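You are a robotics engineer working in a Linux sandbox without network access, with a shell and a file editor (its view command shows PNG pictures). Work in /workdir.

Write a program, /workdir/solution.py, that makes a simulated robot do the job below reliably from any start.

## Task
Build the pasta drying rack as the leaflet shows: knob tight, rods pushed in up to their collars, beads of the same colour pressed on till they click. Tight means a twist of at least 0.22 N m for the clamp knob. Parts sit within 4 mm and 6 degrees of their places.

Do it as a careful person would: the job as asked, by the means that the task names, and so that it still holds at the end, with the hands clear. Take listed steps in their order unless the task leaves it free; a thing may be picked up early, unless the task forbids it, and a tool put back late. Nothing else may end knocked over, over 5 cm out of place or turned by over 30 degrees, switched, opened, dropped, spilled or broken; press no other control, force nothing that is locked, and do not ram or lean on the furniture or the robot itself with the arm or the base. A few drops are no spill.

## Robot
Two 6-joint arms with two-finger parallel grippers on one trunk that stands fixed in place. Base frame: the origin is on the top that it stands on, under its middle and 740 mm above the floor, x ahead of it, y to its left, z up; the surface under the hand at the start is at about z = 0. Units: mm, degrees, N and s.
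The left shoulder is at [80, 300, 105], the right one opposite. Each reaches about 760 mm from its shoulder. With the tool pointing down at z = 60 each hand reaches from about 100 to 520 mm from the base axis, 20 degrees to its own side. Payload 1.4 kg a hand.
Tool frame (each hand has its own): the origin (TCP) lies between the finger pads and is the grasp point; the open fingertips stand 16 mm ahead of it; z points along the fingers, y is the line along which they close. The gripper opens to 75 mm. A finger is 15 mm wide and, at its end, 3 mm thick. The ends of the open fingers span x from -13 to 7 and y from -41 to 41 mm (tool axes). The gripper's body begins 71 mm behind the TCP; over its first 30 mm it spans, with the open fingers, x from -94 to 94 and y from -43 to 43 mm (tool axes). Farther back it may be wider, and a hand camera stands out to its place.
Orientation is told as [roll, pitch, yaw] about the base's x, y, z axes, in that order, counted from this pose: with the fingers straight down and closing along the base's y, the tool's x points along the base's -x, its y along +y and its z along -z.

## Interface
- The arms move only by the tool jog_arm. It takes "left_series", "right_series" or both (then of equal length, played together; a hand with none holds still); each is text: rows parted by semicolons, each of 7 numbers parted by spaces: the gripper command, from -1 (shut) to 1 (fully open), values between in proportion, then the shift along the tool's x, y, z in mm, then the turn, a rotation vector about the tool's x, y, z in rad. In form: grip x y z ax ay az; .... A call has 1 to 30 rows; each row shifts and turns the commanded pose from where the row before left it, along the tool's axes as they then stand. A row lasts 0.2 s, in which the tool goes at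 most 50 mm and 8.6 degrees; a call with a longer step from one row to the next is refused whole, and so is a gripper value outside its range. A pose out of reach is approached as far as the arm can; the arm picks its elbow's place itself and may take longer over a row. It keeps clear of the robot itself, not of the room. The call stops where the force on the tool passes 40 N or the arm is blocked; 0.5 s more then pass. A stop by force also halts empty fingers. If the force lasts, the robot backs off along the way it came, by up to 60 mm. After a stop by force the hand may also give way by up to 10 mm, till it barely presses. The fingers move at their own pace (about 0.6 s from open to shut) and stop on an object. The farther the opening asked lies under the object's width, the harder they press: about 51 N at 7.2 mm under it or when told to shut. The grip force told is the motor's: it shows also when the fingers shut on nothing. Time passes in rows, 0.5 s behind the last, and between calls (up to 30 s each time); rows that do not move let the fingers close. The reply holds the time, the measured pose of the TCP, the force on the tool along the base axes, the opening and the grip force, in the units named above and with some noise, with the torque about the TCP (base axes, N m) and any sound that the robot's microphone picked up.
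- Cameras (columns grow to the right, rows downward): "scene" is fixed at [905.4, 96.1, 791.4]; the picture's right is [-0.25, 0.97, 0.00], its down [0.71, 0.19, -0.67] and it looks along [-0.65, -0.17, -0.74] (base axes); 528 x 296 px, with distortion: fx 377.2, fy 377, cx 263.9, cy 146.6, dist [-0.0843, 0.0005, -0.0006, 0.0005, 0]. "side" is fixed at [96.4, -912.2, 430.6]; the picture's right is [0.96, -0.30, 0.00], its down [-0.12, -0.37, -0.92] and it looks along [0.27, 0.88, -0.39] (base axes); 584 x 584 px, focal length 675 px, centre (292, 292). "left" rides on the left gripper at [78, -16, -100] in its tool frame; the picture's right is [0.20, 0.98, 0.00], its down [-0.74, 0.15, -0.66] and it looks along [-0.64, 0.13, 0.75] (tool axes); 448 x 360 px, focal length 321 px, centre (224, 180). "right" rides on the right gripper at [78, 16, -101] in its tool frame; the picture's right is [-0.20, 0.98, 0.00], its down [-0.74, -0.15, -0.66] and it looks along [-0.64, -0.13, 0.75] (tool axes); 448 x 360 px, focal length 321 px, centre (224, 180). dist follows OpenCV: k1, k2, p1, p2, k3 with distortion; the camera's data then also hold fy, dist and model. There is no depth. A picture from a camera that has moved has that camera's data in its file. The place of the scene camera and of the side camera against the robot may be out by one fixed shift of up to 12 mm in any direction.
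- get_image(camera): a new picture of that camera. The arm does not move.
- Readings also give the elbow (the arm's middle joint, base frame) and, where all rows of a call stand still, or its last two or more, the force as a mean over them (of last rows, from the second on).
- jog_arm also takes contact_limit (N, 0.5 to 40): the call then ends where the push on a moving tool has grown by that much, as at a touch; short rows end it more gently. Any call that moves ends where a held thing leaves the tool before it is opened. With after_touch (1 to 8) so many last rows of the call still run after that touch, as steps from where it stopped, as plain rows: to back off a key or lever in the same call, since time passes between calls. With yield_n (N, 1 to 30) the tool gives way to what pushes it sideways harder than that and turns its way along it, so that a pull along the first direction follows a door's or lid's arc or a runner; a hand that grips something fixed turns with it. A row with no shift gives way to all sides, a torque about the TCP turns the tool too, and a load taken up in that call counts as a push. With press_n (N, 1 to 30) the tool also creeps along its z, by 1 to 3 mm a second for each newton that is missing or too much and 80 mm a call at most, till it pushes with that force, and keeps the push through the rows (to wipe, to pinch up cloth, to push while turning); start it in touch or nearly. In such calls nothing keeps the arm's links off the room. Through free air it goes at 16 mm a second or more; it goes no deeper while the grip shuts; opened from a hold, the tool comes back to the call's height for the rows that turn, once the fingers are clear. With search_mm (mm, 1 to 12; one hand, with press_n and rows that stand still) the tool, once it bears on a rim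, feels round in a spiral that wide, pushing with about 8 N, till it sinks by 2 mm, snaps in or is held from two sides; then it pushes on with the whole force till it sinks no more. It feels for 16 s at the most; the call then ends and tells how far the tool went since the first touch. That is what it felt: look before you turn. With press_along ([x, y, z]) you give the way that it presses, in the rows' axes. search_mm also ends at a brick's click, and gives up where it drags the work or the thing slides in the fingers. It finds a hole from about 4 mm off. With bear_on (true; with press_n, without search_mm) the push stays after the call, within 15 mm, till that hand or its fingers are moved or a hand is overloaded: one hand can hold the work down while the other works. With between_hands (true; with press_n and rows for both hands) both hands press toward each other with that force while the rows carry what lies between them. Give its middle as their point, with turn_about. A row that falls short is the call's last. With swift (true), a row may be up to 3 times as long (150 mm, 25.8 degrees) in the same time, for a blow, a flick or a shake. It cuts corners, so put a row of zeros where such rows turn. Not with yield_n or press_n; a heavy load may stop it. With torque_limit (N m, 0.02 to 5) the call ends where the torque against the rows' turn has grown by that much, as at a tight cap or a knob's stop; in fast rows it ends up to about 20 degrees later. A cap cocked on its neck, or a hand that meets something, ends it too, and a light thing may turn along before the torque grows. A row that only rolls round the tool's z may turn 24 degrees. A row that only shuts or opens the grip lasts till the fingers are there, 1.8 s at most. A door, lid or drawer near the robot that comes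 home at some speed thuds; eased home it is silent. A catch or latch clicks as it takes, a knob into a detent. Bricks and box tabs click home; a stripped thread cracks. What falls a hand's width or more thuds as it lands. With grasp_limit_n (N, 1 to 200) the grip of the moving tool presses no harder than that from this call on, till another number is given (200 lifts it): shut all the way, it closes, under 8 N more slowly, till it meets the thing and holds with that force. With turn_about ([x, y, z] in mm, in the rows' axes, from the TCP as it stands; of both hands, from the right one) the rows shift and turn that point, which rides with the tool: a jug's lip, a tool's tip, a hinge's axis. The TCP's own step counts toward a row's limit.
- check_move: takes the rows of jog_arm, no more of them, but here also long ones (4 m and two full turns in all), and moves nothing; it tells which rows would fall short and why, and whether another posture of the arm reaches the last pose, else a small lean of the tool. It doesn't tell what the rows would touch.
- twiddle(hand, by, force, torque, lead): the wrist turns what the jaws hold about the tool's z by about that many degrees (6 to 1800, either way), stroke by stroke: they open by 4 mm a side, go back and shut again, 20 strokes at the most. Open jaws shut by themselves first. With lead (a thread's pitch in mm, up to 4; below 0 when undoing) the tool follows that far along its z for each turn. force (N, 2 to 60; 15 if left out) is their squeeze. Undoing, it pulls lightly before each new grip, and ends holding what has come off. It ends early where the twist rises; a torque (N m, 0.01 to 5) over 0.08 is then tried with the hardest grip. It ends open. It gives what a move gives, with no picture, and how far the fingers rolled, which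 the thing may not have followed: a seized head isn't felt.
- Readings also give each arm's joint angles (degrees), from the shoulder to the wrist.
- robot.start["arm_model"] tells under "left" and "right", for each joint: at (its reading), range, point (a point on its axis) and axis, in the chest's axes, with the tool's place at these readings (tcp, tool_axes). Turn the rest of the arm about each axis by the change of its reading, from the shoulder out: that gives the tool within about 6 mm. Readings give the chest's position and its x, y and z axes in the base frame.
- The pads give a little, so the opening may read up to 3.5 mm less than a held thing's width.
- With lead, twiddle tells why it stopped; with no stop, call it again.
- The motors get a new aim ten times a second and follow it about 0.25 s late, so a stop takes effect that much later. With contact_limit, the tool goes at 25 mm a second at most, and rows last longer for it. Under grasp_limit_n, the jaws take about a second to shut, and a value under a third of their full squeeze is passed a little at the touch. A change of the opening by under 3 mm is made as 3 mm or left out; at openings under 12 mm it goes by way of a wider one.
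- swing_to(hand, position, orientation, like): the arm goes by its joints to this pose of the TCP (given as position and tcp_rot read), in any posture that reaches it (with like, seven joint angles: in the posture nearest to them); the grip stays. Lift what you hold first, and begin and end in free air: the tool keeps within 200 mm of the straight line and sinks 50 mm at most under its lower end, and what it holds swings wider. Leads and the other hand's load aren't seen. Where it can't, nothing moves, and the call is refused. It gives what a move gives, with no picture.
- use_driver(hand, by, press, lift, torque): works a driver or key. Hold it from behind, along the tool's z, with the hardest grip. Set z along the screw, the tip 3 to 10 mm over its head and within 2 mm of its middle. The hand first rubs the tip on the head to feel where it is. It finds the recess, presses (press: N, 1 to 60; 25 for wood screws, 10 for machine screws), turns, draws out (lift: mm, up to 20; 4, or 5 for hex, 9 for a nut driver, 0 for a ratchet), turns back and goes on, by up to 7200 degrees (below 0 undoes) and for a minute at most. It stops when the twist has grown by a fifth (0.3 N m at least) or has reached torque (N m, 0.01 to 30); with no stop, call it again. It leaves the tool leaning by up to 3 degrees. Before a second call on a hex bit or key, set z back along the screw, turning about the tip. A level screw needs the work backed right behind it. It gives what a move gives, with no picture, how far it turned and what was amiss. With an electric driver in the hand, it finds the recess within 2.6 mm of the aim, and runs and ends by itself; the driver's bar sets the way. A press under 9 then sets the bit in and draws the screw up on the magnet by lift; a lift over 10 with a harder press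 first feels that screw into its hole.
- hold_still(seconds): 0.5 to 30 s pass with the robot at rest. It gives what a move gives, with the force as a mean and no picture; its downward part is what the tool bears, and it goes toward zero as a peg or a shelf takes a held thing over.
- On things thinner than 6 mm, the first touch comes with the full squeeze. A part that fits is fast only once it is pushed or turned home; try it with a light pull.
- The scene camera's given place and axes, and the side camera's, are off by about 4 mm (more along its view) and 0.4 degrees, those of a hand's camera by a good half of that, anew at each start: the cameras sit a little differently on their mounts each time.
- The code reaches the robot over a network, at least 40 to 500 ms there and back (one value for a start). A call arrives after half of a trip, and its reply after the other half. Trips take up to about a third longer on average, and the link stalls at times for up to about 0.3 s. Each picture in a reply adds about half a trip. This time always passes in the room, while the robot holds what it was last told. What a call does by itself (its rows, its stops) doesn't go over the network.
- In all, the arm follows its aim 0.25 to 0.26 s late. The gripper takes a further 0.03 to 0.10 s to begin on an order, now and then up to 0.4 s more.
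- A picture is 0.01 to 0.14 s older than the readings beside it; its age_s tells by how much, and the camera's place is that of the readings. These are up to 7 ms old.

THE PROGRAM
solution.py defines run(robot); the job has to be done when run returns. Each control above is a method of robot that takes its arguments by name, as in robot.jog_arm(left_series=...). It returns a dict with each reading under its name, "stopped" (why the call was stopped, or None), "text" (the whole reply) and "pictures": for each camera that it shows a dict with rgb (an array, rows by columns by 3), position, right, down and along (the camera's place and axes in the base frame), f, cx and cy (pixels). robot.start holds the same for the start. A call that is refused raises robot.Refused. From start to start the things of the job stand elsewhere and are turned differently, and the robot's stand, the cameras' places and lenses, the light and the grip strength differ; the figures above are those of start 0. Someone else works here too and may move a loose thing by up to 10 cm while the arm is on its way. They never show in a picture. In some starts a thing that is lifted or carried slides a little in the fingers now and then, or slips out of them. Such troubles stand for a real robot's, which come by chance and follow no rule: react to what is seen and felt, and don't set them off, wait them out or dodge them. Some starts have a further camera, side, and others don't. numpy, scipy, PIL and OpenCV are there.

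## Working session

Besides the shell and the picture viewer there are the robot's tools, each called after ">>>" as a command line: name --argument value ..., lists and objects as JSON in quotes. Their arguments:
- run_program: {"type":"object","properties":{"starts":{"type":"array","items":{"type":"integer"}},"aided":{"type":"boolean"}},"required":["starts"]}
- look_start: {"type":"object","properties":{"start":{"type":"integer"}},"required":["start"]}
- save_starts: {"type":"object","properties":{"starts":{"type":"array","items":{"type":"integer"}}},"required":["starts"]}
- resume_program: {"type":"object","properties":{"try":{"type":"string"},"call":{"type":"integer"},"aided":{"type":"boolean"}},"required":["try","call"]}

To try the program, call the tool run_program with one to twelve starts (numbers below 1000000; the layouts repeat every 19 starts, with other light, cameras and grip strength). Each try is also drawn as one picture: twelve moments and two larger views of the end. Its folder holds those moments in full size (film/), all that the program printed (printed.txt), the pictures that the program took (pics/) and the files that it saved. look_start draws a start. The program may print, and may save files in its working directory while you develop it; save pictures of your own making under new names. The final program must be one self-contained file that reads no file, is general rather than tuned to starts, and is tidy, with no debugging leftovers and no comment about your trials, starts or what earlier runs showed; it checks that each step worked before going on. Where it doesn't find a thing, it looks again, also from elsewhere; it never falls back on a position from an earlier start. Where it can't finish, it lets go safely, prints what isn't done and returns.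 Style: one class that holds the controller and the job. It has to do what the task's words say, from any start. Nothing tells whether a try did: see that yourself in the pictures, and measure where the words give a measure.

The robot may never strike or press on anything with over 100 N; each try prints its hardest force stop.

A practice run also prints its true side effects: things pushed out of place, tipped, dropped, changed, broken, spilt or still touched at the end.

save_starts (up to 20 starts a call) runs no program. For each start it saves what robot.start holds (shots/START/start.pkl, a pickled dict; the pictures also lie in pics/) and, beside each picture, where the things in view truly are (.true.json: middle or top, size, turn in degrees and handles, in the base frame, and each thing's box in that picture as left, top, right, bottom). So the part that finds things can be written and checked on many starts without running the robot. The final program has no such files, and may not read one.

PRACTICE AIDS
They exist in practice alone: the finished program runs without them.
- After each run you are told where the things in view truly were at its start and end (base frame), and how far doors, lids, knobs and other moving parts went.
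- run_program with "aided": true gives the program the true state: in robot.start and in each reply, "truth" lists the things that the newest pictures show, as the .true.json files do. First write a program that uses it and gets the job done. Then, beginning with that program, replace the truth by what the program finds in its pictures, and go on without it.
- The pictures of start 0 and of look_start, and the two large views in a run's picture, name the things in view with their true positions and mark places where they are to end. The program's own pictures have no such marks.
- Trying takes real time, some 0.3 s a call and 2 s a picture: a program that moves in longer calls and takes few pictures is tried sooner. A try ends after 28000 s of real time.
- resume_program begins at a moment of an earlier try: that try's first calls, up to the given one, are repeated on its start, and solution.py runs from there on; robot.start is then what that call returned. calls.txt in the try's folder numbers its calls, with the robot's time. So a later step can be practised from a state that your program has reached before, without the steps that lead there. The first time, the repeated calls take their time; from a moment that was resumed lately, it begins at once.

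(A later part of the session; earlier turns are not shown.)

```bash
cd /workdir; wc -l src/*.py devh.py; cat src/a_geom.py src/c_parts.py
```

```text
   323 src/a_geom.py
   179 src/b_vision.py
   192 src/c_parts.py
   119 src/d_arm.py
   277 src/e_see.py
   227 src/f_move.py
    93 src/g_find.py
   170 src/h_hands.py
   133 src/i_fit.py
   260 src/j_job.py
     4 src/z_run.py
   110 devh.py
  2087 total
"""Builds the pasta drying rack: post, beam, disc, knob, four rods and four beads."""
from functools import lru_cache
from itertools import groupby, product
from types import SimpleNamespace

import cv2
import numpy as np
from scipy.linalg import block_diag
from scipy.sparse.csgraph import dijkstra
from scipy.spatial import ConvexHull
from scipy.spatial.transform import Rotation

X, Y, Z = np.eye(3)
TOOL_DOWN = np.diag([-1.0, 1.0, -1.0])
PAINTS = ("any", "tray", "wood", "brown", "dark", "paper", "red", "yellow", "green", "blue")


def need(condition, complaint):
    """Ends the present attempt at a step unless the condition holds."""
    if not condition:
        raise RuntimeError(complaint)


# ---------------------------------------------------------------- poses (4 x 4, mm)

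def unit(v):
    v = np.asarray(v, float)
    return v / np.maximum(np.linalg.norm(v, axis=-1, keepdims=True), 1e-12)


def rot(vector):
    """Rotation matrix of a rotation vector in radians."""
    return cv2.Rodrigues(np.asarray(vector, float))[0]


def spin(axis, degrees):
    return rot(unit(axis) * np.radians(degrees))


def rotvec(R):
    if R.trace() < -0.9:
        return Rotation.from_matrix(R).as_rotvec()
    skew = np.array([R[2, 1] - R[1, 2], R[0, 2] - R[2, 0], R[1, 0] - R[0, 1]])
    return unit(skew) * np.arctan2(np.sqrt(skew @ skew), R.trace() - 1)


def angle(a, b):
    return np.degrees(np.arccos(np.clip(unit(a) @ unit(b), -1, 1)))


def wrap(degrees, period=360.0):
    return (degrees + period / 2) % period - period / 2


def align(a, b):
    """The least rotation that takes direction a to direction b."""
    return spin(np.cross(a, b), angle(a, b))


def pose(p=(0, 0, 0), R=None):
    T = np.eye(4)
    T[:3, 3] = p
    if R is not None:
        T[:3, :3] = R
    return T


def flat(x, y, z, yaw):
    return pose((x, y, z), spin(Z, yaw))


def yaw_of(T):
    return np.degrees(np.arctan2(T[1, 0], T[0, 0]))


def inv(T):
    return pose(-T[:3, :3].T @ T[:3, 3], T[:3, :3].T)


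def apply(T, points):
    return np.asarray(points, float) @ T[:3, :3].T + T[:3, 3]


def nudge(T, step):
    """T shifted and turned along its own axes."""
    return T @ pose(step[:3], rot(step[3:]))


def offset(A, B):
    """The step for which nudge(A, step) is B."""
    D = inv(A) @ B
    return np.r_[D[:3, 3], rotvec(D[:3, :3])]


def adjoint(T):
    """Turns a small step along T's own axes into the same motion told in the base frame."""
    A = block_diag(T[:3, :3], T[:3, :3])
    A[:3, 3:] = np.cross(T[:3, 3], T[:3, :3].T).T
    return A


def doubt(shift, turn):
    """Covariance of a step from its standard deviations in mm and in degrees."""
    return np.diag(np.r_[np.ones(3) * shift, np.radians(np.ones(3) * turn)] ** 2)


def surprise(step, spread):
    return step @ np.linalg.solve(spread, step)


def size_of(step):
    """A step's length in mm and its turn in degrees."""
    return np.array([np.linalg.norm(step[:3]), np.degrees(np.linalg.norm(step[3:]))])


def shifted(T, v):
    return pose(v) @ T


def turned(T, R, pivot):
    """T turned by R about a point of the base frame."""
    return pose(pivot - R @ pivot, R) @ T


def blend(A, B, share):
    step = rotvec(A[:3, :3].T @ B[:3, :3]) * share
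    return pose(A[:3, 3] + share * (B[:3, 3] - A[:3, 3]), A[:3, :3] @ rot(step))


def heading(yaw, lean, roll=0.0):
    """Tool axes with the fingers leaning from straight down toward the compass direction yaw."""
    return spin(Z, yaw) @ spin(Y, -lean) @ spin(X, roll) @ TOOL_DOWN


# ---------------------------------------------------------------- shapes

def new_shape(paint="any"):
    """Convex solids (as planes) with a cloud of their surface points, sharp edges and round surfaces."""
    return SimpleNamespace(solids=[], cloud=np.zeros((0, 3)), centre=np.zeros(3), radius=0.0,
                           paint=PAINTS.index(paint), edges=np.zeros((0, 17)), rounds=np.zeros((0, 10)))


def add_solid(shape, corners, spacing=5.0):
    hull = ConvexHull(corners)
    shape.solids.append(np.unique(hull.equations.round(4), axis=0))
    points = [hull.points[hull.vertices]]
    for face, corner in product(range(len(hull.simplices)), range(3)):
        if hull.equations[face, :3] @ hull.equations[hull.neighbors[face, corner], :3] < 0.9999:
            a, b = hull.points[np.delete(hull.simplices[face], corner)]
            points.append(np.linspace(a, b, int(np.linalg.norm(b - a) / spacing) + 2))
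    points = np.vstack(points)
    shape.cloud = np.vstack([shape.cloud, points[np.unique(points // (0.7 * spacing), axis=0, return_index=True)[1]]])
    shape.low, shape.high = shape.cloud.min(0), shape.cloud.max(0)
    shape.centre, shape.radius = (shape.low + shape.high) / 2, np.linalg.norm(shape.high - shape.low) / 2


def add_edge_points(shape, paint, *columns, soft=False):
    """Columns: point, tangent, the normals of the two faces, the side on which the paint lies.

    A soft edge shows only where it is the silhouette."""
    rows = np.hstack(np.broadcast_arrays(*columns))
    shape.edges = np.vstack([shape.edges, np.c_[rows, np.tile((PAINTS.index(paint), soft), (len(rows), 1))]])


def add_edge(shape, paint, a, b, face_a, face_b, inward):
    a, b = np.asarray(a, float), np.asarray(b, float)
    length = np.linalg.norm(b - a)
    end = min(1.5 / length, 0.2)
    points = a + np.linspace(end, 1 - end, int(np.clip(length / 2, 3, 36)))[:, None] * (b - a)
    add_edge_points(shape, paint, points, unit(b - a), face_a, face_b, inward)


def add_outline(shape, paint, corners, normal, inside=True):
    """A mark or a hole on a flat face; the paint lies inside or outside of it."""
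    corners = np.asarray(corners, float)
    for a, b in zip(corners, np.roll(corners, -1, axis=0)):
        across = unit(np.cross(normal, b - a))
        across *= np.sign(across @ (corners.mean(0) - a)) * (1 if inside else -1)
        add_edge(shape, paint, a, b, normal, normal, across)


def add_box(shape, paint, low, high, bottom=True):
    ends = np.array([low, high], float)
    add_solid(shape, grid(*ends.T))
    for k in range(3):
        i, j = (k + 1) % 3, (k + 2) % 3
        for si, sj in ((0, 0), (0, 1), (1, 0), (1, 1)):
            a, b = ends.copy()
            a[i] = b[i] = ends[si, i]
            a[j] = b[j] = ends[sj, j]
            faces = np.eye(3)[i] * (2 * si - 1), np.eye(3)[j] * (2 * sj - 1)
            if bottom or max(a[2], b[2]) > ends[0, 2]:
                add_edge(shape, paint, a, b, *faces, -faces[0] - faces[1])


def ring(axis, count):
    u = unit(np.cross(axis, X if abs(axis[0]) < 0.9 else Y))
    turn = np.linspace(0, 2 * np.pi, count, endpoint=False)[:, None]
    return np.cos(turn) * u + np.sin(turn) * np.cross(axis, u)


def add_circle(shape, paint, centre, axis, radius, inside=True):
    """A round mark or hole on a flat face whose normal is the axis."""
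    out = ring(axis, int(np.clip(4 * radius, 14, 48)))
    add_edge_points(shape, paint, centre + radius * out, np.cross(axis, out), axis, axis, -out if inside else out)


def add_lathe(shape, paint, axis, profile, rims=(), soft=()):
    """A convex turned body from (place on the axis, radius) pairs; rims lists its sharp corners, soft its round ones."""
    profile = np.asarray(profile, float)
    add_solid(shape, np.vstack([z * axis + r * ring(axis, 12) for z, r in profile]))
    steps = np.diff(profile, axis=0)
    normals = np.vstack([(0, -1), unit(np.c_[steps[:, 0], -steps[:, 1]]), (0, 1)])
    for start, step, normal in zip(profile, steps, normals[1:]):
        count = int(np.clip(np.hypot(*step) / 1.5, 1, 40))
        for z, r in start + (np.arange(count)[:, None] + 0.5) / count * step:
            shape.rounds = np.vstack([shape.rounds, np.r_[z * axis, axis, r, normal, PAINTS.index(paint)]])
    for i in (*rims, *soft):
        z, r = profile[i]
        out = ring(axis, int(np.clip(4 * r, 14, 60)))
        faces = [nr * out + nz * axis for nr, nz in normals[i:i + 2]]
        add_edge_points(shape, paint, z * axis + r * out, np.cross(axis, out), *faces, -faces[0] - faces[1],
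                        soft=i in soft)


def grid(xs, ys, zs):
    return np.stack(np.meshgrid(xs, ys, zs, indexing="ij"), -1).reshape(-1, 3).astype(float)


def rectangle(half_x, half_y, z):
    return grid([-half_x, half_x], [-half_y, half_y], z)[[0, 1, 3, 2]]


def visible_edges(shape, eye):
    """Points on the edges that face the eye, the directions out of their paint, and the paints."""
    E = shape.edges
    sight = unit(eye - E[:, :3])
    across = np.cross(E[:, 3:6], sight)
    across *= -np.sign((across * E[:, 12:15]).sum(1, keepdims=True) + 1e-9)
    marks = (E[:, 6:9] == E[:, 9:12]).all(1)
    facing = np.array([(sight * E[:, 6:9]).sum(1), (sight * E[:, 9:12]).sum(1)])
    keep = np.where(E[:, 16], facing.prod(0) < 0, facing.max(0) > np.where(marks, 0.3, 0.1))
    keep &= np.linalg.norm(across, axis=1) > 0.15
    rows = [np.c_[E[keep, :3], unit(across[keep]), E[keep, 15]]]
    S = shape.rounds
    sight, axis = eye - S[:, :3], S[:, 3:6]
    height = (sight * axis).sum(1)
    side = sight - height[:, None] * axis
    cosine = (S[:, 6] - S[:, 8] * height / S[:, 7]) / np.maximum(np.linalg.norm(side, axis=1), 1e-6)
    keep = np.abs(cosine) < 0.97
    S, axis, side, cosine = S[keep], axis[keep], unit(side[keep]), cosine[keep, None]
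    for sign in (1, -1):
        out = cosine * side + sign * np.sqrt(1 - cosine ** 2) * np.cross(axis, side)
        rows.append(np.c_[S[:, :3] + S[:, 6:7] * out, S[:, 7:8] * out + S[:, 8:9] * axis, S[:, 9]])
    rows = np.vstack(rows)
    return rows[:, :3], rows[:, 3:6], rows[:, 6].astype(int)


def hidden(eye, points, blockers):
    """Which points lie behind one of the blockers, given as (shape, pose, margin)."""
    result = np.zeros(len(points), bool)
    for shape, T, margin in blockers:
        start, rays = apply(inv(T), eye), (points - eye) @ T[:3, :3]
        share = np.clip(rays @ (shape.centre - start) / (rays * rays).sum(1), 0, 1)[:, None]
        if not (np.linalg.norm(start + share * rays - shape.centre, axis=1) < shape.radius + 2).any():
            continue
        for planes in shape.solids:
            height = planes[:, :3] @ start + planes[:, 3] - margin
            slope = rays @ planes[:, :3].T
            slope[np.abs(slope) < 1e-9] = 1e-9
            cross = -height / slope
            enter = np.maximum(np.where(slope < 0, cross, 0).max(1), 0)
            leave = np.minimum(np.where(slope > 0, cross, 1).min(1), 1)
            result |= enter < leave
    return result


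def gap_between(first, second, limit):
    """About how far two bodies, given as (shape, pose), are apart, as far as that is under the limit."""
    centres = [apply(T, shape.centre) for shape, T in (first, second)]
    if np.linalg.norm(centres[0] - centres[1]) > first[0].radius + second[0].radius + limit:
        return limit
    for (shape, T), (other, U) in ((first, second), (second, first)):
        points = apply(inv(T) @ U, other.cloud)
        points = points[((points > shape.low - max(limit, 0)) & (points < shape.high + max(limit, 0))).all(1)]
        if len(points):
            limit = min(limit, *((points @ planes[:, :3].T + planes[:, 3]).max(1).min() for planes in shape.solids))
    return limit


# ---------------------------------------------------------------- pictures

def project(view, points):
    local = apply(inv(view.T), points)
    depth = np.maximum(local[..., 2:], 1e-3)
    return local[..., :2] / depth * view.f + view.centre


def in_frame(view, pixels, border=2):
    height, width = view.rgb.shape[:2]
    return ((pixels >= border) & (pixels <= (width - 1 - border, height - 1 - border))).all(-1)


def ray(view, pixel):
    pixel = np.asarray(pixel, float)
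    local = np.concatenate([(pixel - view.centre) / view.f, np.ones(pixel.shape[:-1] + (1,))], axis=-1)
    return unit(local @ view.T[:3, :3].T)


def on_level(view, pixel, z):
    """Where the sight line of a pixel meets the level z."""
    sight = ray(view, pixel)
    return view.T[:3, 3] + sight * (z - view.T[2, 3]) / np.minimum(sight[..., 2:], -1e-3)


def sample(image, pixels):
    """Interpolated values of an image at an array of pixel places."""
    places = np.clip(pixels, -9, 9999).astype(np.float32).reshape(-1, 1, 2)
    parts = [cv2.remap(image, places[i:i + 30000], None, cv2.INTER_LINEAR, borderMode=cv2.BORDER_REPLICATE)
             for i in range(0, len(places), 30000)]
    values = np.concatenate(parts) if parts else np.zeros(0, np.float32)
    return values.reshape(pixels.shape[:-1] + image.shape[2:])



# ---------------------------------------------------------------- the parts (sizes in mm)

HOLES = {"red": -88.0, "yellow": -42.0, "green": 42.0, "blue": 88.0}
BASE_TOP, TRAY_TOP, HOLDER_TOP = 30.0, 16.0, 8.0
POST_FOOT, POST_SHOULDER, POST_NECK, POST_TOP = 22.0, 130.3, 155.0, 181.0
BEAM_HALF = np.array([108.0, 15.0, 13.0])
DISC_TOP, KNOB_TOP = 12.0, 30.0
ROD_TIP, COLLAR_FACE = 120.0, -15.0


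def base_shape():
    shape = new_shape("wood")
    add_box(shape, "wood", (-95, -75, 3), (95, 75, BASE_TOP))
    add_outline(shape, "wood", rectangle(14.2, 9.2, BASE_TOP), Z, inside=False)
    return shape


def tray_shape():
    shape = new_shape("tray")
    add_box(shape, "tray", (-120, -120, 0), (120, 120, TRAY_TOP))
    return shape


def holder_shape():
    shape = new_shape("tray")
    add_box(shape, "tray", (-100, -140, 0), (100, 140, HOLDER_TOP))
    for y in (-75, 75):
        add_box(shape, "tray", (-95, y - 4.8, HOLDER_TOP), (95, y + 4.8, 24), bottom=False)
    return shape


def leaflet_shape():
    """The leaning sheet and its stand; the origin is the middle of the sheet's foot."""
    shape = new_shape("paper")
    sheet = np.array([(0, -210, 2), (0, 210, 2), (111, 210, 265), (111, -210, 265)], float)
    add_solid(shape, np.vstack([sheet, grid(193, [-210, 210], 0)]), 10)
    add_outline(shape, "paper", sheet, unit((-265, 0, 111)))
    return shape


def post_shape():
    shape = new_shape("brown")
    add_box(shape, "brown", (-13.4, -9, 0), (13.4, 9, POST_FOOT))
    add_box(shape, "brown", (-17.3, -12.7, POST_FOOT), (17.3, 12.7, POST_SHOULDER))
    add_box(shape, "brown", (-12.5, -7.9, POST_SHOULDER), (12.5, 7.9, POST_NECK), bottom=False)
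    add_lathe(shape, "any", Z, [(POST_NECK, 3.6), (POST_TOP - 0.7, 3.6), (POST_TOP, 3)], [2])
    return shape


def beam_shape():
    """x runs from the red hole to the blue one; the rings are on the -y side."""
    shape = new_shape("wood")
    side, top = BEAM_HALF[1:]
    add_box(shape, "wood", -BEAM_HALF, BEAM_HALF)
    add_outline(shape, "wood", rectangle(13.2, 8.2, top), Z, inside=False)
    for colour, x in HOLES.items():
        add_outline(shape, colour, [(x - 11, -12, top), (x + 11, -12, top), (x, 12, top)], Z)
        add_circle(shape, colour, np.array([x, -side, 0]), -Y, 11)
        add_circle(shape, "any", np.array([x, -side, 0]), -Y, 5.2)
        add_circle(shape, "wood", np.array([x, side, 0]), Y, 5.2, inside=False)
    return shape


def disc_shape():
    shape = new_shape("brown")
    add_lathe(shape, "brown", Z, [(0, 18.2), (DISC_TOP, 18.2)], [0, 1])
    add_circle(shape, "brown", DISC_TOP * Z, Z, 4.3, inside=False)
    return shape


def knob_shape():
    shape = new_shape("dark")
    add_lathe(shape, "dark", Z, [(0, 9.7), (16, 9.7)], [0])
    add_lathe(shape, "dark", Z, [(16, 14.9), (17.5, 16.2), (KNOB_TOP - 2, 16.2), (KNOB_TOP, 14.2)], soft=range(4))
    return shape


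def rod_shape(colour):
    """y runs from the head to the tip."""
    shape = new_shape("wood")
    add_lathe(shape, "wood", Y, [(107.6, 3.7), (ROD_TIP - 1, 3.7), (ROD_TIP, 2.9)], [2])
    add_lathe(shape, "wood", Y, [(COLLAR_FACE, 5), (107.6, 5)], [1])
    add_lathe(shape, "wood", Y, [(-97.7, 5), (-23, 5)])
    add_lathe(shape, colour, Y, [(-23, 9), (COLLAR_FACE, 9)], [0, 1])
    add_lathe(shape, colour, Y, [(-118.7, 6.3), (-113.1, 10.65), (-103.5, 10.65), (-97.7, 6)], soft=range(4))
    return shape


def bead_shape(colour):
    """The bore opens toward -y."""
    shape = new_shape(colour)
    add_lathe(shape, colour, Y, [(-10.8, 7.7), (-6.7, 10.7), (6.3, 10.7), (10.5, 7.4)], [0], [1, 2, 3])
    add_circle(shape, colour, -10.8 * Y, -Y, 4.5, inside=False)
    return shape


@lru_cache(maxsize=None)
def hand_shape(gap, camera=True):
    """The gripper in its tool frame."""
    shape = new_shape()
    levels = [(16, -5, 6.4, 2.6), (13, -10, 6.5, 3), (-13, -28, 7.4, 6.8), (-30, -40, 8, 13.2), (-48, -76, 9, 20),
              (-49, -94, 11, 22), (-62, -94, 11, 22)]
    for side in (1, -1):
        for part in (levels[:3], levels[2:4], levels[3:5], levels[5:]):
            add_solid(shape, np.vstack([grid([x0, x1], [side * gap / 2, side * (gap / 2 + thick)], z)
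                                        for z, x0, x1, thick in part]))
    add_solid(shape, grid([-90, 8], [-45, 45], [-85, -56]), 8)
    add_solid(shape, np.vstack([(-44, 0, z) + 33 * ring(Z, 8) for z in (-85, -190)]), 10)
    if camera:
        add_solid(shape, grid([62, 96], [-33, 33], [-118, -84]), 8)
        add_solid(shape, np.vstack([grid(62, [-22, 22], [-118, -100]), grid(-14, [-10, 10], [-150, -130])]), 10)
    return shape


def finger_outline():
    """The open fingers as their own camera sees them."""
    shape = new_shape()
    for side in (1, -1):
        points = np.array([(6.3, 40.1, 15.1), (7.3, 44.3, -13.1), (8.3, 54.5, -40), (-10.5, 37.9, 12),
                           (-39.8, 37.9, -30), (6.3, 37.9, 15.1)]) * (1, side, 1)
        for a, b, inward in ((0, 1, -side * Y), (1, 2, -side * Y), (3, 4, side * Y), (5, 0, -Z)):
            add_edge(shape, "any", points[a], points[b], X, X, inward)
    return shape


def tube_shape(a, b, radius):
    shape = new_shape()
    ball = np.vstack([ring(Z, 8), np.eye(3), -np.eye(3), unit(grid(*[[-1, 1]] * 3))]) * radius
    add_solid(shape, np.vstack([a + ball, b + ball]), 15)
    return shape


POINT = tube_shape(np.zeros(3), np.zeros(3), 1)
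PLAY = doubt(0.4, (0.2, 0.2, 1))


def grips(point, yaws, leans):
    return [pose(point, heading(yaw, lean)) for yaw in yaws for lean in leans]


def new_kind(hands, widths, opening, axes, sames, grasps, holds=(), play=PLAY):
    """How a kind of part is handled.

    widths: its size between the jaws along each of its axes; opening: how much wider the jaws open for it;
    axes: those that the jaws square; sames: the turns about the first axis that leave it looking the same;
    grasps: the tool's poses on it for fitting it, best first; holds: further ones, for laying it down anew."""
    return SimpleNamespace(hands=hands, widths=np.array(widths), opening=opening, axes=axes, grasps=grasps,
                           holds=[*holds, *grasps], play=play, sames=[pose(R=spin(axes[0], turn)) for turn in sames])


def kind_of(name):
    return KINDS[name.split()[-1]]


def width_in(name, grasp):
    return np.linalg.norm(kind_of(name).widths * grasp[:3, 1])


def new_seat(parent, place, way, tip, depth, over, probes):
    """Where a part sits on its parent and the way by which it goes there.

    Its tip meets the parent a depth before the seat; it is clear of it farther off than over.
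    It goes in by stages: the probes tell how deep each one ends."""
    return SimpleNamespace(parent=parent, local=pose(place), way=way, tip=np.array(tip), depth=depth, over=over,
                           probes=probes)


APPROACH, LIFT, HOVER = 50.0, 30.0, 14.0
KNOB_TRAVEL, KNOB_PITCH = 7.0, 1.25
KINDS = {
    "post": new_kind(("left", "right"), (34.6, 25.5, 0), 28, (Z, X), (0, 180),
                     grips((0, 0, 116), (0, 90), (25, 32, 40, 18)), play=doubt((0.4, 0.4, 0.2), (0.1, 0.1, 1))),
    "beam": new_kind(("left", "right"), (0, 30, 26), 26, (X, Z), (0,), grips((0, 0, 7), [0], (32, 38, 43, 25)),
                     grips((0, 0, 7), (0, 180), (0, 15))),
    "disc": new_kind(("left", "right"), (37, 37, 12), 19, (Z,), range(0, 360, 15), grips((-8, 0, 18.8), [0], (30, 38))),
    "knob": new_kind(("left", "right"), (32, 32, 30), 22, (Z,), range(0, 360, 15), grips((-4, 0, 25), [0], (35, 42, 28))),
    "rod": new_kind(("right",), (10, 0, 10), 20, (Y,), range(0, 360, 10), grips((0, -48, 1), [90], (30, 20, 10, 40, 0)),
                    play=doubt((0.3, 1.5, 0.3), 1)),
    "bead": new_kind(("left",), (20.5, 21, 20.5), 20, (Y,), range(0, 360, 10), grips((0, 6, 9), [-90], (30, 20, 10, 40))),
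}
COLOURS = ("blue", "green", "yellow", "red")
SEATS = {
    "post": new_seat("base", (0, 0, 8), -Z, (0, 0, 0), 22, 22, (8, 22)),
    "beam": new_seat("post", (0, 0, 143), -Z, (0, 0, -13), 25, 51, (8, 25)),
    "disc": new_seat("post", (0, 0, 156), -Z, (0, 0, 0), 25, 25, (8, 25)),
    "knob": new_seat("post", (0, 0, 168), -Z, (0, 0, 0), 13, 13, (8,)),
    **{colour + " rod": new_seat("beam", (HOLES[colour], 0, 0), Y, (0, ROD_TIP, 0), 135, 135, (12, 26, 48, 75, 105, 135))
       for colour in COLOURS},
    **{colour + " bead": new_seat(colour + " rod", (0, 119, 0), -Y, (0, -11, 0), 12, 25, (10,)) for colour in COLOURS},
}
```

```bash
cd /workdir; cat src/d_arm.py src/e_see.py
```

```text
# ---------------------------------------------------------------- the arms

HANDS = ("left", "right")
OTHER = {"left": "right", "right": "left"}
FULL_GAP = 75.0
SELF_GUARD = 26.0
STIFFNESS = np.radians([80, 80, 80, 10, 10, 10])  # N m for each degree by which a joint trails its command
FRICTION = 0.2  # degrees by which a moving joint trails its command
LINK_MASSES = (1.4, 1.0, 0.45, 0.4, 0.7)
# Joint errors in degrees, by rows: fixed offset, sag for each N m, backlash, and what is new after each move.
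JOINT_ERRORS = np.array([[0, -0.2, 0, 0, 0, 0], [0, 0.05, 0.12, 0.1, 0.1, 0],
                         [-0.12, -0.03, -0.02, -0.02, -0.03, -0.02], [0, 0, 0, 0, 0, 0]])
JOINT_DOUBTS = np.array([[0.8, 0.6, 1.3, 3, 3, 2.5], [0.01, 0.08, 0.15, 0.25, 0.4, 0.01], [0.05] * 6,
                         [0.05, 0.05, 0.06, 0.1, 0.1, 0.1]])


def new_arm(model, chest):
    joints = [i for i, (low, high) in enumerate(model["range"]) if high > low]
    points = np.array(model["point"])[joints] + chest
    tool = pose(np.add(model["tcp"], chest), Rotation.from_matrix(np.array(model["tool_axes"]).T).as_matrix())
    foot = points[0] * (1, 1, 0)
    return SimpleNamespace(
        joints=joints, zero=np.array(model["at"])[joints], limits=np.array(model["range"])[joints].T, points=points,
        axes=unit(np.array(model["axis"])[joints]), tool=tool, foot=foot,
        links=[tube_shape(foot + 20 * Z, foot + 90 * Z, 48), tube_shape(points[1], points[2], 36),
               tube_shape(points[2], points[3], 40), tube_shape(points[3], points[4], 42)],
        errors=JOINT_ERRORS.copy(), shift=np.zeros(3), play=np.zeros(6), q=np.array(model["at"])[joints],
        slack=np.zeros(6), sag=np.zeros(6), push=np.zeros(6), grip=1.0, held=None, width=0.0)


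def chain(arm, q):
    """The tool's pose, a point and the axis of each joint, and how each link has moved from the model."""
    T, links = np.eye(4), []
    for point, turn in zip(arm.points, arm.axes * np.radians(q - arm.zero)[:, None]):
        R = rot(turn)
        T = T @ pose(point - R @ point, R)
        links.append(T)
    links = np.array(links)
    points = np.einsum("kij,kj->ki", links[:, :3, :3], arm.points) + links[:, :3, 3]
    return T @ arm.tool, points, np.einsum("kij,kj->ki", links[:, :3, :3], arm.axes), links


def error_factors(arm, q):
    """What the rows of the joint errors are multiplied by in this posture."""
    T, points, axes, _ = chain(arm, q)
    centres = np.vstack([(points[1:3] + points[2:4]) / 2, points[4:], points[5] + 50 * T[:3, 2]])
    weights = np.triu(np.ones((6, 5)), -1) * LINK_MASSES * 9.81e-3
    levers = weights @ centres - weights.sum(1, keepdims=True) * points
    return np.array([np.ones(6), (np.cross(levers, -Z) * axes).sum(1), arm.play, np.ones(6)])


def joint_errors(arm, q):
    return (arm.errors * error_factors(arm, q)).sum(0)


def bearing(arm, point):
    """The compass direction of a point as seen from the arm's foot."""
    return np.degrees(np.arctan2(point[1] - arm.foot[1], point[0] - arm.foot[0]))


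def heading_of(T):
    return yaw_of(T @ pose(R=TOOL_DOWN))


def strain(arm, T):
    """A quick rating of a tool pose: low with level jaws and fingers that point down and away from the arm's foot."""
    if T[2, 2] > 0.3 or abs(T[2, 1]) > 0.8:
        return np.inf
    return 12 * abs(T[2, 1]) + abs(wrap(heading_of(T) - bearing(arm, T[:3, 3]))) / 30


def solve_joints(arm, T, q=None):
    """The joint angles that put the model's tool at T, found from q on; None where there are none."""
    if q is None:
        turn = bearing(arm, apply(T, apply(inv(arm.tool), arm.points[5])))
        roll = wrap(heading_of(T) - turn)
        q = np.array([turn * arm.axes[0, 2], 10, 90, 55, 90, np.clip(roll, -110, 110) * arm.axes[5, 2]])
    for _ in range(30):
        now, points, axes, _ = chain(arm, q)
        miss = np.r_[T[:3, 3] - now[:3, 3], 200 * rotvec(T[:3, :3] @ now[:3, :3].T)]
        if miss @ miss < 1e-3:
            return q
        slopes = np.c_[np.cross(axes, now[:3, 3] - points), 200 * axes]
        step = np.degrees(np.linalg.solve(slopes @ slopes.T + 25 * np.eye(6), slopes @ miss))
        q = q + step * min(1, 25 / np.abs(step).max())
    return None


def joint_room(arm, q):
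    """How many degrees the nearest joint is from its stop."""
    return -np.inf if q is None else min((q - arm.limits[0]).min(), (arm.limits[1] - q).min())


def flex(arm, q, force, twist=(0, 0, 0), point=(0, 0, 0)):
    """By how many degrees the command must lead the joints for the tool to exert a force (N) and a twist (N m)."""
    T, points, axes, _ = chain(arm, q)
    return ((np.cross(apply(T, point) - points, force) / 1000 + twist) * axes).sum(1) / STIFFNESS


def tool_reading(reply, hand):
    turn = Rotation.from_euler("xyz", reply[hand + "_tcp_rot"], degrees=True).as_matrix()
    return pose(reply[hand + "_position"], turn @ TOOL_DOWN)


def paced(poses, pace):
    """Poses along the given ones, at most pace mm apart (a degree counts as 6 mm), starting and ending gently."""
    steps = [offset(a, b) for a, b in zip(poses, poses[1:])]
    marks = np.r_[0, np.cumsum([max(*size_of(step) * (1, 6), 1e-6) for step in steps])]
    count = 1
    while True:
        lengths = np.minimum(np.minimum(np.arange(count) + 1, count - np.arange(count)) / 3, 1)
        if lengths.sum() * pace >= marks[-1]:
            break
        count += 1
    places = np.interp(np.cumsum(lengths) / lengths.sum() * marks[-1], marks, np.arange(len(poses)))
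    starts = np.minimum(places.astype(int), len(steps) - 1)
    return [blend(poses[i], poses[i + 1], place - i) for i, place in zip(starts, places)]


# ---------------------------------------------------------------- the controller and the job

MODEL_DOUBT = doubt(0.2, 0.15)
LYING_DOUBT = doubt((30, 30, 0.3), (0.1, 0.1, 12))
LEAST_MATCH, LEAST_WORTH = 0.45, 0.45
SURPRISE = 25.0
RACK_PLAY = doubt((1.5, 1.5, 0.2), (0.5, 0.5, 0.8))
MOST_TROUBLE, GOOD_RACK, EASIEST_RACK = 40.0, 20.0, 10.0
DRAG_FORCE, TIGHT = 4.0, 0.46
REGIONS = {"base": ((300, 0), 220), "tray": ((320, 230), 160), "holder": ((320, -300), 160), "leaflet": ((450, 0), 160)}


class RackBuilder:
    """Keeps one joint estimate of the arms' errors, the cameras and the parts, and builds the rack with it."""

    def __init__(self, robot):
        self.robot, self.random = robot, np.random.default_rng(0)
        self.spread, self.things, self.arms, self.fitted = np.zeros((0, 0)), {}, {}, set()
        for hand in HANDS:
            self.arms[hand] = new_arm(robot.start["arm_model"][hand], np.array(robot.start["chest position"]))
            self.arms[hand].slot = self.add_unknowns(np.diag(JOINT_DOUBTS.ravel() ** 2))
            self.arms[hand].shift_slot = self.add_unknowns(np.eye(3) * 40 ** 2)
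        self.read(robot.start)
        for hand, arm in self.arms.items():
            self.expect(hand, None, arm.reading, doubt(3, 50))
            arm.command = arm.reading
            arm.mount = inv(arm.reading) @ new_view(robot.start["pictures"][hand]).T
            self.add_thing(hand + " camera", new_shape())
            self.put(hand + " camera", hand, arm.mount, doubt(2.5, 0.25))
            self.add_thing(hand + " fingers", finger_outline())
            self.put(hand + " fingers", hand, np.eye(4), doubt(0.15, 0.1))
        self.add_thing("scene camera", new_shape())
        self.put("scene camera", None, new_view(robot.start["pictures"]["scene"]).T, doubt(9, 0.45))
        self.add_thing("mast", tube_shape((30, 0, 0), (-20, 0, 400), 45))
        self.put("mast", None, np.eye(4), doubt(0, 0))
        self.add_thing("tray", tray_shape(), turns=range(-45, 45, 8), step=9)
        self.add_thing("holder", holder_shape(), turns=range(-40, 41, 5), step=9)
        self.add_thing("leaflet", leaflet_shape(), turns=range(-30, 31, 5), step=10, loose=True, roughness=15)
        self.add_thing("base", base_shape(), turns=range(-90, 90, 10), step=9, loose=True)
        self.add_thing("post", post_shape(), turns=range(-90, 90, 30), twins=[90], step=6, level=-12, loose=True)
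        self.add_thing("beam", beam_shape(), turns=range(0, 360, 6), twins=[180], step=6, level=BEAM_HALF[2], loose=True)
        self.add_thing("disc", disc_shape(), loose=True)
        self.add_thing("knob", knob_shape(), loose=True)
        for colour in HOLES:
            self.add_thing(colour + " rod", rod_shape(colour), turns=range(0, 360, 4), level=21, loose=True)
            self.add_thing(colour + " bead", bead_shape(colour), twins=range(30, 360, 30), level=10, loose=True)

    # ------------------------------------------------------------ the estimate

    def add_unknowns(self, spread):
        first = len(self.spread)
        self.spread = block_diag(self.spread, spread)
        return slice(first, len(self.spread))

    def add_thing(self, name, shape, turns=(0,), twins=(), step=4, level=0.0, loose=False, roughness=1.0):
        """A search tries the turns at places a step apart, then the twins: turns that hardly change the outline.

        level tells how high the thing's origin lies over what it rests on."""
        self.things[name] = SimpleNamespace(shape=shape, turns=turns, twins=twins, step=step, level=level, parent=None, rests=[pose(level * Z)],
                                            local=None, lost=False, roughness=roughness, freedom=LYING_DOUBT * loose,
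                                            slot=self.add_unknowns(np.zeros((6, 6))))

    def known(self, name):
        thing = self.things[name]
        return thing.local is not None and not thing.lost and (thing.parent not in self.things or self.known(thing.parent))

    def put(self, name, parent, local, spread):
        """Starts a thing's estimate anew, as a pose on its parent (a hand, another thing or the table)."""
        thing = self.things[name]
        thing.parent, thing.local, thing.lost = parent, local, False
        self.spread[thing.slot] = self.spread[:, thing.slot] = 0
        self.spread[thing.slot, thing.slot] = spread

    def loosen(self, name, spread):
        slot = self.things[name].slot
        self.spread[slot, slot] += spread

    def place(self, name):
        """Where a hand's tool or a thing truly is."""
        if name is None:
            return np.eye(4)
        if name in self.arms:
            return self.arms[name].true
        return self.place(self.things[name].parent) @ self.things[name].local

    def motions(self, name):
        """How a hand or thing moves in the base frame with each of the unknowns."""
        slopes = np.zeros((6, len(self.spread)))
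        if name in self.arms:
            slopes[:, self.arms[name].slot] = self.arms[name].slopes
            slopes[:3, self.arms[name].shift_slot] = np.eye(3)
        elif name is not None:
            slopes = self.motions(self.things[name].parent)
            slopes[:, self.things[name].slot] += adjoint(self.place(name))
        return slopes

    def slopes_between(self, frame, name):
        """How a thing moves against a frame with each of the unknowns, along its own axes."""
        return adjoint(inv(self.place(name))) @ (self.motions(name) - self.motions(frame))

    def spread_between(self, frame, name):
        slopes = self.slopes_between(frame, name)
        return slopes @ self.spread @ slopes.T

    def refresh(self, hand):
        arm = self.arms[hand]
        factors = error_factors(arm, arm.q)
        T, points, axes, _ = chain(arm, arm.q + (arm.errors * factors).sum(0))
        twists = np.radians(np.c_[np.cross(points + arm.shift, axes), axes].T)
        arm.true = shifted(T, arm.shift)
        arm.slopes = (twists[:, None] * factors).reshape(6, -1)

    def learn(self, slopes, information, pull):
        """One Kalman step; pull is the measured difference times its information."""
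        shared = self.spread @ slopes.T
        gain = shared @ np.linalg.inv(np.eye(6) + information @ slopes @ shared)
        change = gain @ pull
        self.spread = self.spread - gain @ information @ shared.T
        self.spread = (self.spread + self.spread.T) / 2
        for thing in self.things.values():
            if thing.local is not None:
                thing.local = nudge(thing.local, change[thing.slot])
        for hand, arm in self.arms.items():
            arm.errors = arm.errors + change[arm.slot].reshape(arm.errors.shape)
            arm.shift = arm.shift + change[arm.shift_slot]
            self.refresh(hand)

    def expect(self, name, frame, local, spread):
        """Takes it as measured that a thing lies at a pose in a frame."""
        information = np.linalg.inv(spread)
        miss = offset(self.place(name), self.place(frame) @ local)
        self.learn(self.slopes_between(frame, name), information, information @ miss)

    def attach(self, name, parent):
        """From now on the thing moves with this parent."""
        thing, change = self.things[name], np.eye(len(self.spread))
        change[thing.slot] = self.slopes_between(parent, name)
        thing.parent, thing.local = parent, inv(self.place(parent)) @ self.place(name)
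        self.spread = change @ self.spread @ change.T

    def note_posture(self, hand, reading, near):
        """Takes in a new reading of the tool; joints that have turned sit anew in their backlash."""
        arm = self.arms[hand]
        q = solve_joints(arm, reading, near)
        q = near if q is None else q
        turn = q - arm.q
        arm.play = np.clip(arm.play + turn / 0.15, -1, 1)
        kept = np.ones(len(self.spread))
        kept[arm.slot][-6:] = np.exp(-np.abs(turn) / 3)
        arm.errors[-1] *= kept[arm.slot][-6:]
        self.spread *= np.outer(kept, kept)
        self.spread[arm.slot, arm.slot] += np.diag((1 - kept[arm.slot] ** 2) * JOINT_DOUBTS.ravel() ** 2)
        arm.q, arm.reading = q, reading
        self.refresh(hand)

    def read(self, reply):
        for hand, arm in self.arms.items():
            self.note_posture(hand, tool_reading(reply, hand), np.array(reply[hand + "_joint angles"])[arm.joints])
            arm.gap, arm.force = reply[hand + "_finger_gap"], np.array(reply[hand + "_force"])
        return reply

    # ------------------------------------------------------------ seeing

    def picture(self, hand):
        view = new_view(self.robot.get_image(camera=hand)["pictures"][hand])
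        arm, other = self.arms[hand], OTHER[hand]
        view.camera, view.hand, view.reading, view.q = hand + " camera", hand, view.T @ inv(arm.mount), arm.q
        view.fingers, view.bodies = hand_shape(round(arm.gap), False), self.bodies(other, self.arms[other].q)
        return self.recall(view)

    def recall(self, view):
        """Sets the estimate to the posture in which a view was taken."""
        if view.hand:
            self.note_posture(view.hand, view.reading, view.q)
        view.T = self.place(view.camera)
        return view

    def solids(self, but=()):
        return [(thing.shape, self.place(name)) for name, thing in self.things.items()
                if name not in but and self.known(name) and thing.shape.solids]

    def blockers(self, view, name):
        """All that may hide a thing in a view."""
        if not self.things[name].shape.solids:
            return [(*body, 0.7) for body in self.solids()]
        own = [(view.fingers, view.T @ inv(self.things[view.camera].local))] if view.hand else []
        return [(*body, 0.7) for body in self.solids([name]) + view.bodies + own]

    def track(self, view, name, guess=None, least=LEAST_MATCH):
        """Fits a thing near its expected pose. Tells whether it is there, or None if the view doesn't show it."""
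        thing, expected, spread = self.things[name], self.place(name), self.spread_between(view.camera, name)
        blockers = self.blockers(view, name)
        starts = [expected] if guess is None else [guess, expected]
        edges = outline(view, thing.shape, starts[0], blockers)
        if len(edges.points) < 20 or np.ptp(edges.pixels, axis=0).max() < 14:
            return None
        slopes = edge_slopes(view, expected, edges)
        blur = np.sqrt(((slopes @ spread) * slopes).sum(1).mean())
        room = 4 * spread + doubt(0.8, 0.6)
        if blur > 2.5:
            steps = self.random.multivariate_normal(np.zeros(6), spread * min(1, 8 / blur) ** 2, 5)
            starts += [nudge(starts[0], step) for step in steps]
        fits = [fit_edges(view, thing.shape, T, expected, room, blockers, int(np.clip(3 + 2 * blur, 4, 12)))
                for T in starts]
        fit = max(filter(None, fits), key=lambda fit: fit.match * fit.count ** 0.3, default=None)
        if fit is None or fit.match < least:
            return False
        step = offset(expected, fit.T)
        noise = thing.roughness ** 2 * MODEL_DOUBT + sight_doubt(view, fit) + doubt(*0.1 * size_of(step))
        if surprise(step, spread + noise) > SURPRISE:
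            if surprise(step, spread + noise + thing.freedom) < SURPRISE:
                self.loosen(name, thing.freedom)
            else:
                noise = noise + np.outer(step, step)
        soften = np.linalg.inv(np.eye(6) + fit.information @ noise)
        pull = (fit.information + np.linalg.inv(room)) @ step
        self.learn(self.slopes_between(view.camera, name), soften @ fit.information, soften @ pull)
        view.T, thing.lost = self.place(view.camera), False
        return True

    def ground(self, point, but=None):
        """The heights on which a thing at a point of the base frame may rest: two where it is near an edge."""
        levels = []
        for name, top in (("base", BASE_TOP), ("tray", TRAY_TOP), ("holder", HOLDER_TOP)):
            if name != but and self.known(name):
                beyond = (np.abs(apply(inv(self.place(name)), point)) - self.things[name].shape.high)[:2].max()
                if beyond < -10:
                    return [top]
                levels += [top] * int(beyond < 10)
        return levels + [0.0]

    def judge(self, views, name, T):
        """How well the views show a thing that lies about at T, and its fit in each of them."""
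        fits, shape = [], self.things[name].shape
        for view in views:
            sway = adjoint(inv(T)) @ view.sway
            spread = sway @ self.spread @ sway.T + doubt((6, 6, 0.3), (0.2, 0.2, 400 / shape.radius))
            fits.append(fit_edges(view, shape, T, T, spread, self.blockers(view, name), 9))
        shown = [fit for fit in fits if fit]
        if not shown:
            return 0, fits
        colours = np.concatenate([fit.colours for fit in shown])
        worth = np.average([fit.match for fit in shown], weights=[fit.count for fit in shown])
        share = min(sum(fit.edges.share for fit in shown), 1)
        return worth * min(share / 0.3, 1) * share ** 0.15 * (1 - 0.5 * (1 - colours).sum() / (len(colours) + 3)), fits

    def find(self, views, name, centre, reach, levels=(0.0,), turns=None):
        """Searches views for a thing that lies, on one of the levels, within reach of a centre."""
        thing, guesses = self.things[name], []
        for view, level in product(views, levels):
            view.sway = self.motions(self.recall(view).camera)
            rests = [flat(0, 0, level + thing.level, turn) for turn in (thing.turns if turns is None else turns)]
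            guesses += [(score, T) for score, T in search_places(view, thing.shape, rests, centre, reach, thing.step)
                        if score > 0.08 and (len(levels) == 1 or level in self.ground(T[:3, 3], name))]
        guesses = [T for _, T in sorted(guesses, key=lambda guess: -guess[0])[:8]]
        guesses += [T @ flat(0, 0, 0, turn) for T in guesses[:2] for turn in thing.twins]
        verdicts = [(*self.judge(views, name, T), T) for T in guesses]
        worth, fits, T = max(verdicts, default=(0, None, None),
                             key=lambda entry: (entry[0] - LEAST_WORTH) * sum(fit.count for fit in entry[1] if fit))
        if worth < LEAST_WORTH:
            return False
        sightings = sorted(((view, inv(view.T) @ fit.T, fit.match * fit.count) for view, fit in zip(views, fits) if fit),
                           key=lambda sighting: -sighting[2])
        self.put(name, None, T, LYING_DOUBT)
        for view, local, _ in sightings:
            self.track(self.recall(view), name, view.T @ local)
        return True

    def look(self, hand, *names):
        """Takes a picture, improves the estimate by the fixed things and the named ones, and tells which it saw."""
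        view = self.picture(hand)
        for name in ("tray", "holder"):
            if self.known(name):
                self.track(view, name)
        return {name: self.known(name) and self.track(view, name) for name in dict.fromkeys(names)}
```

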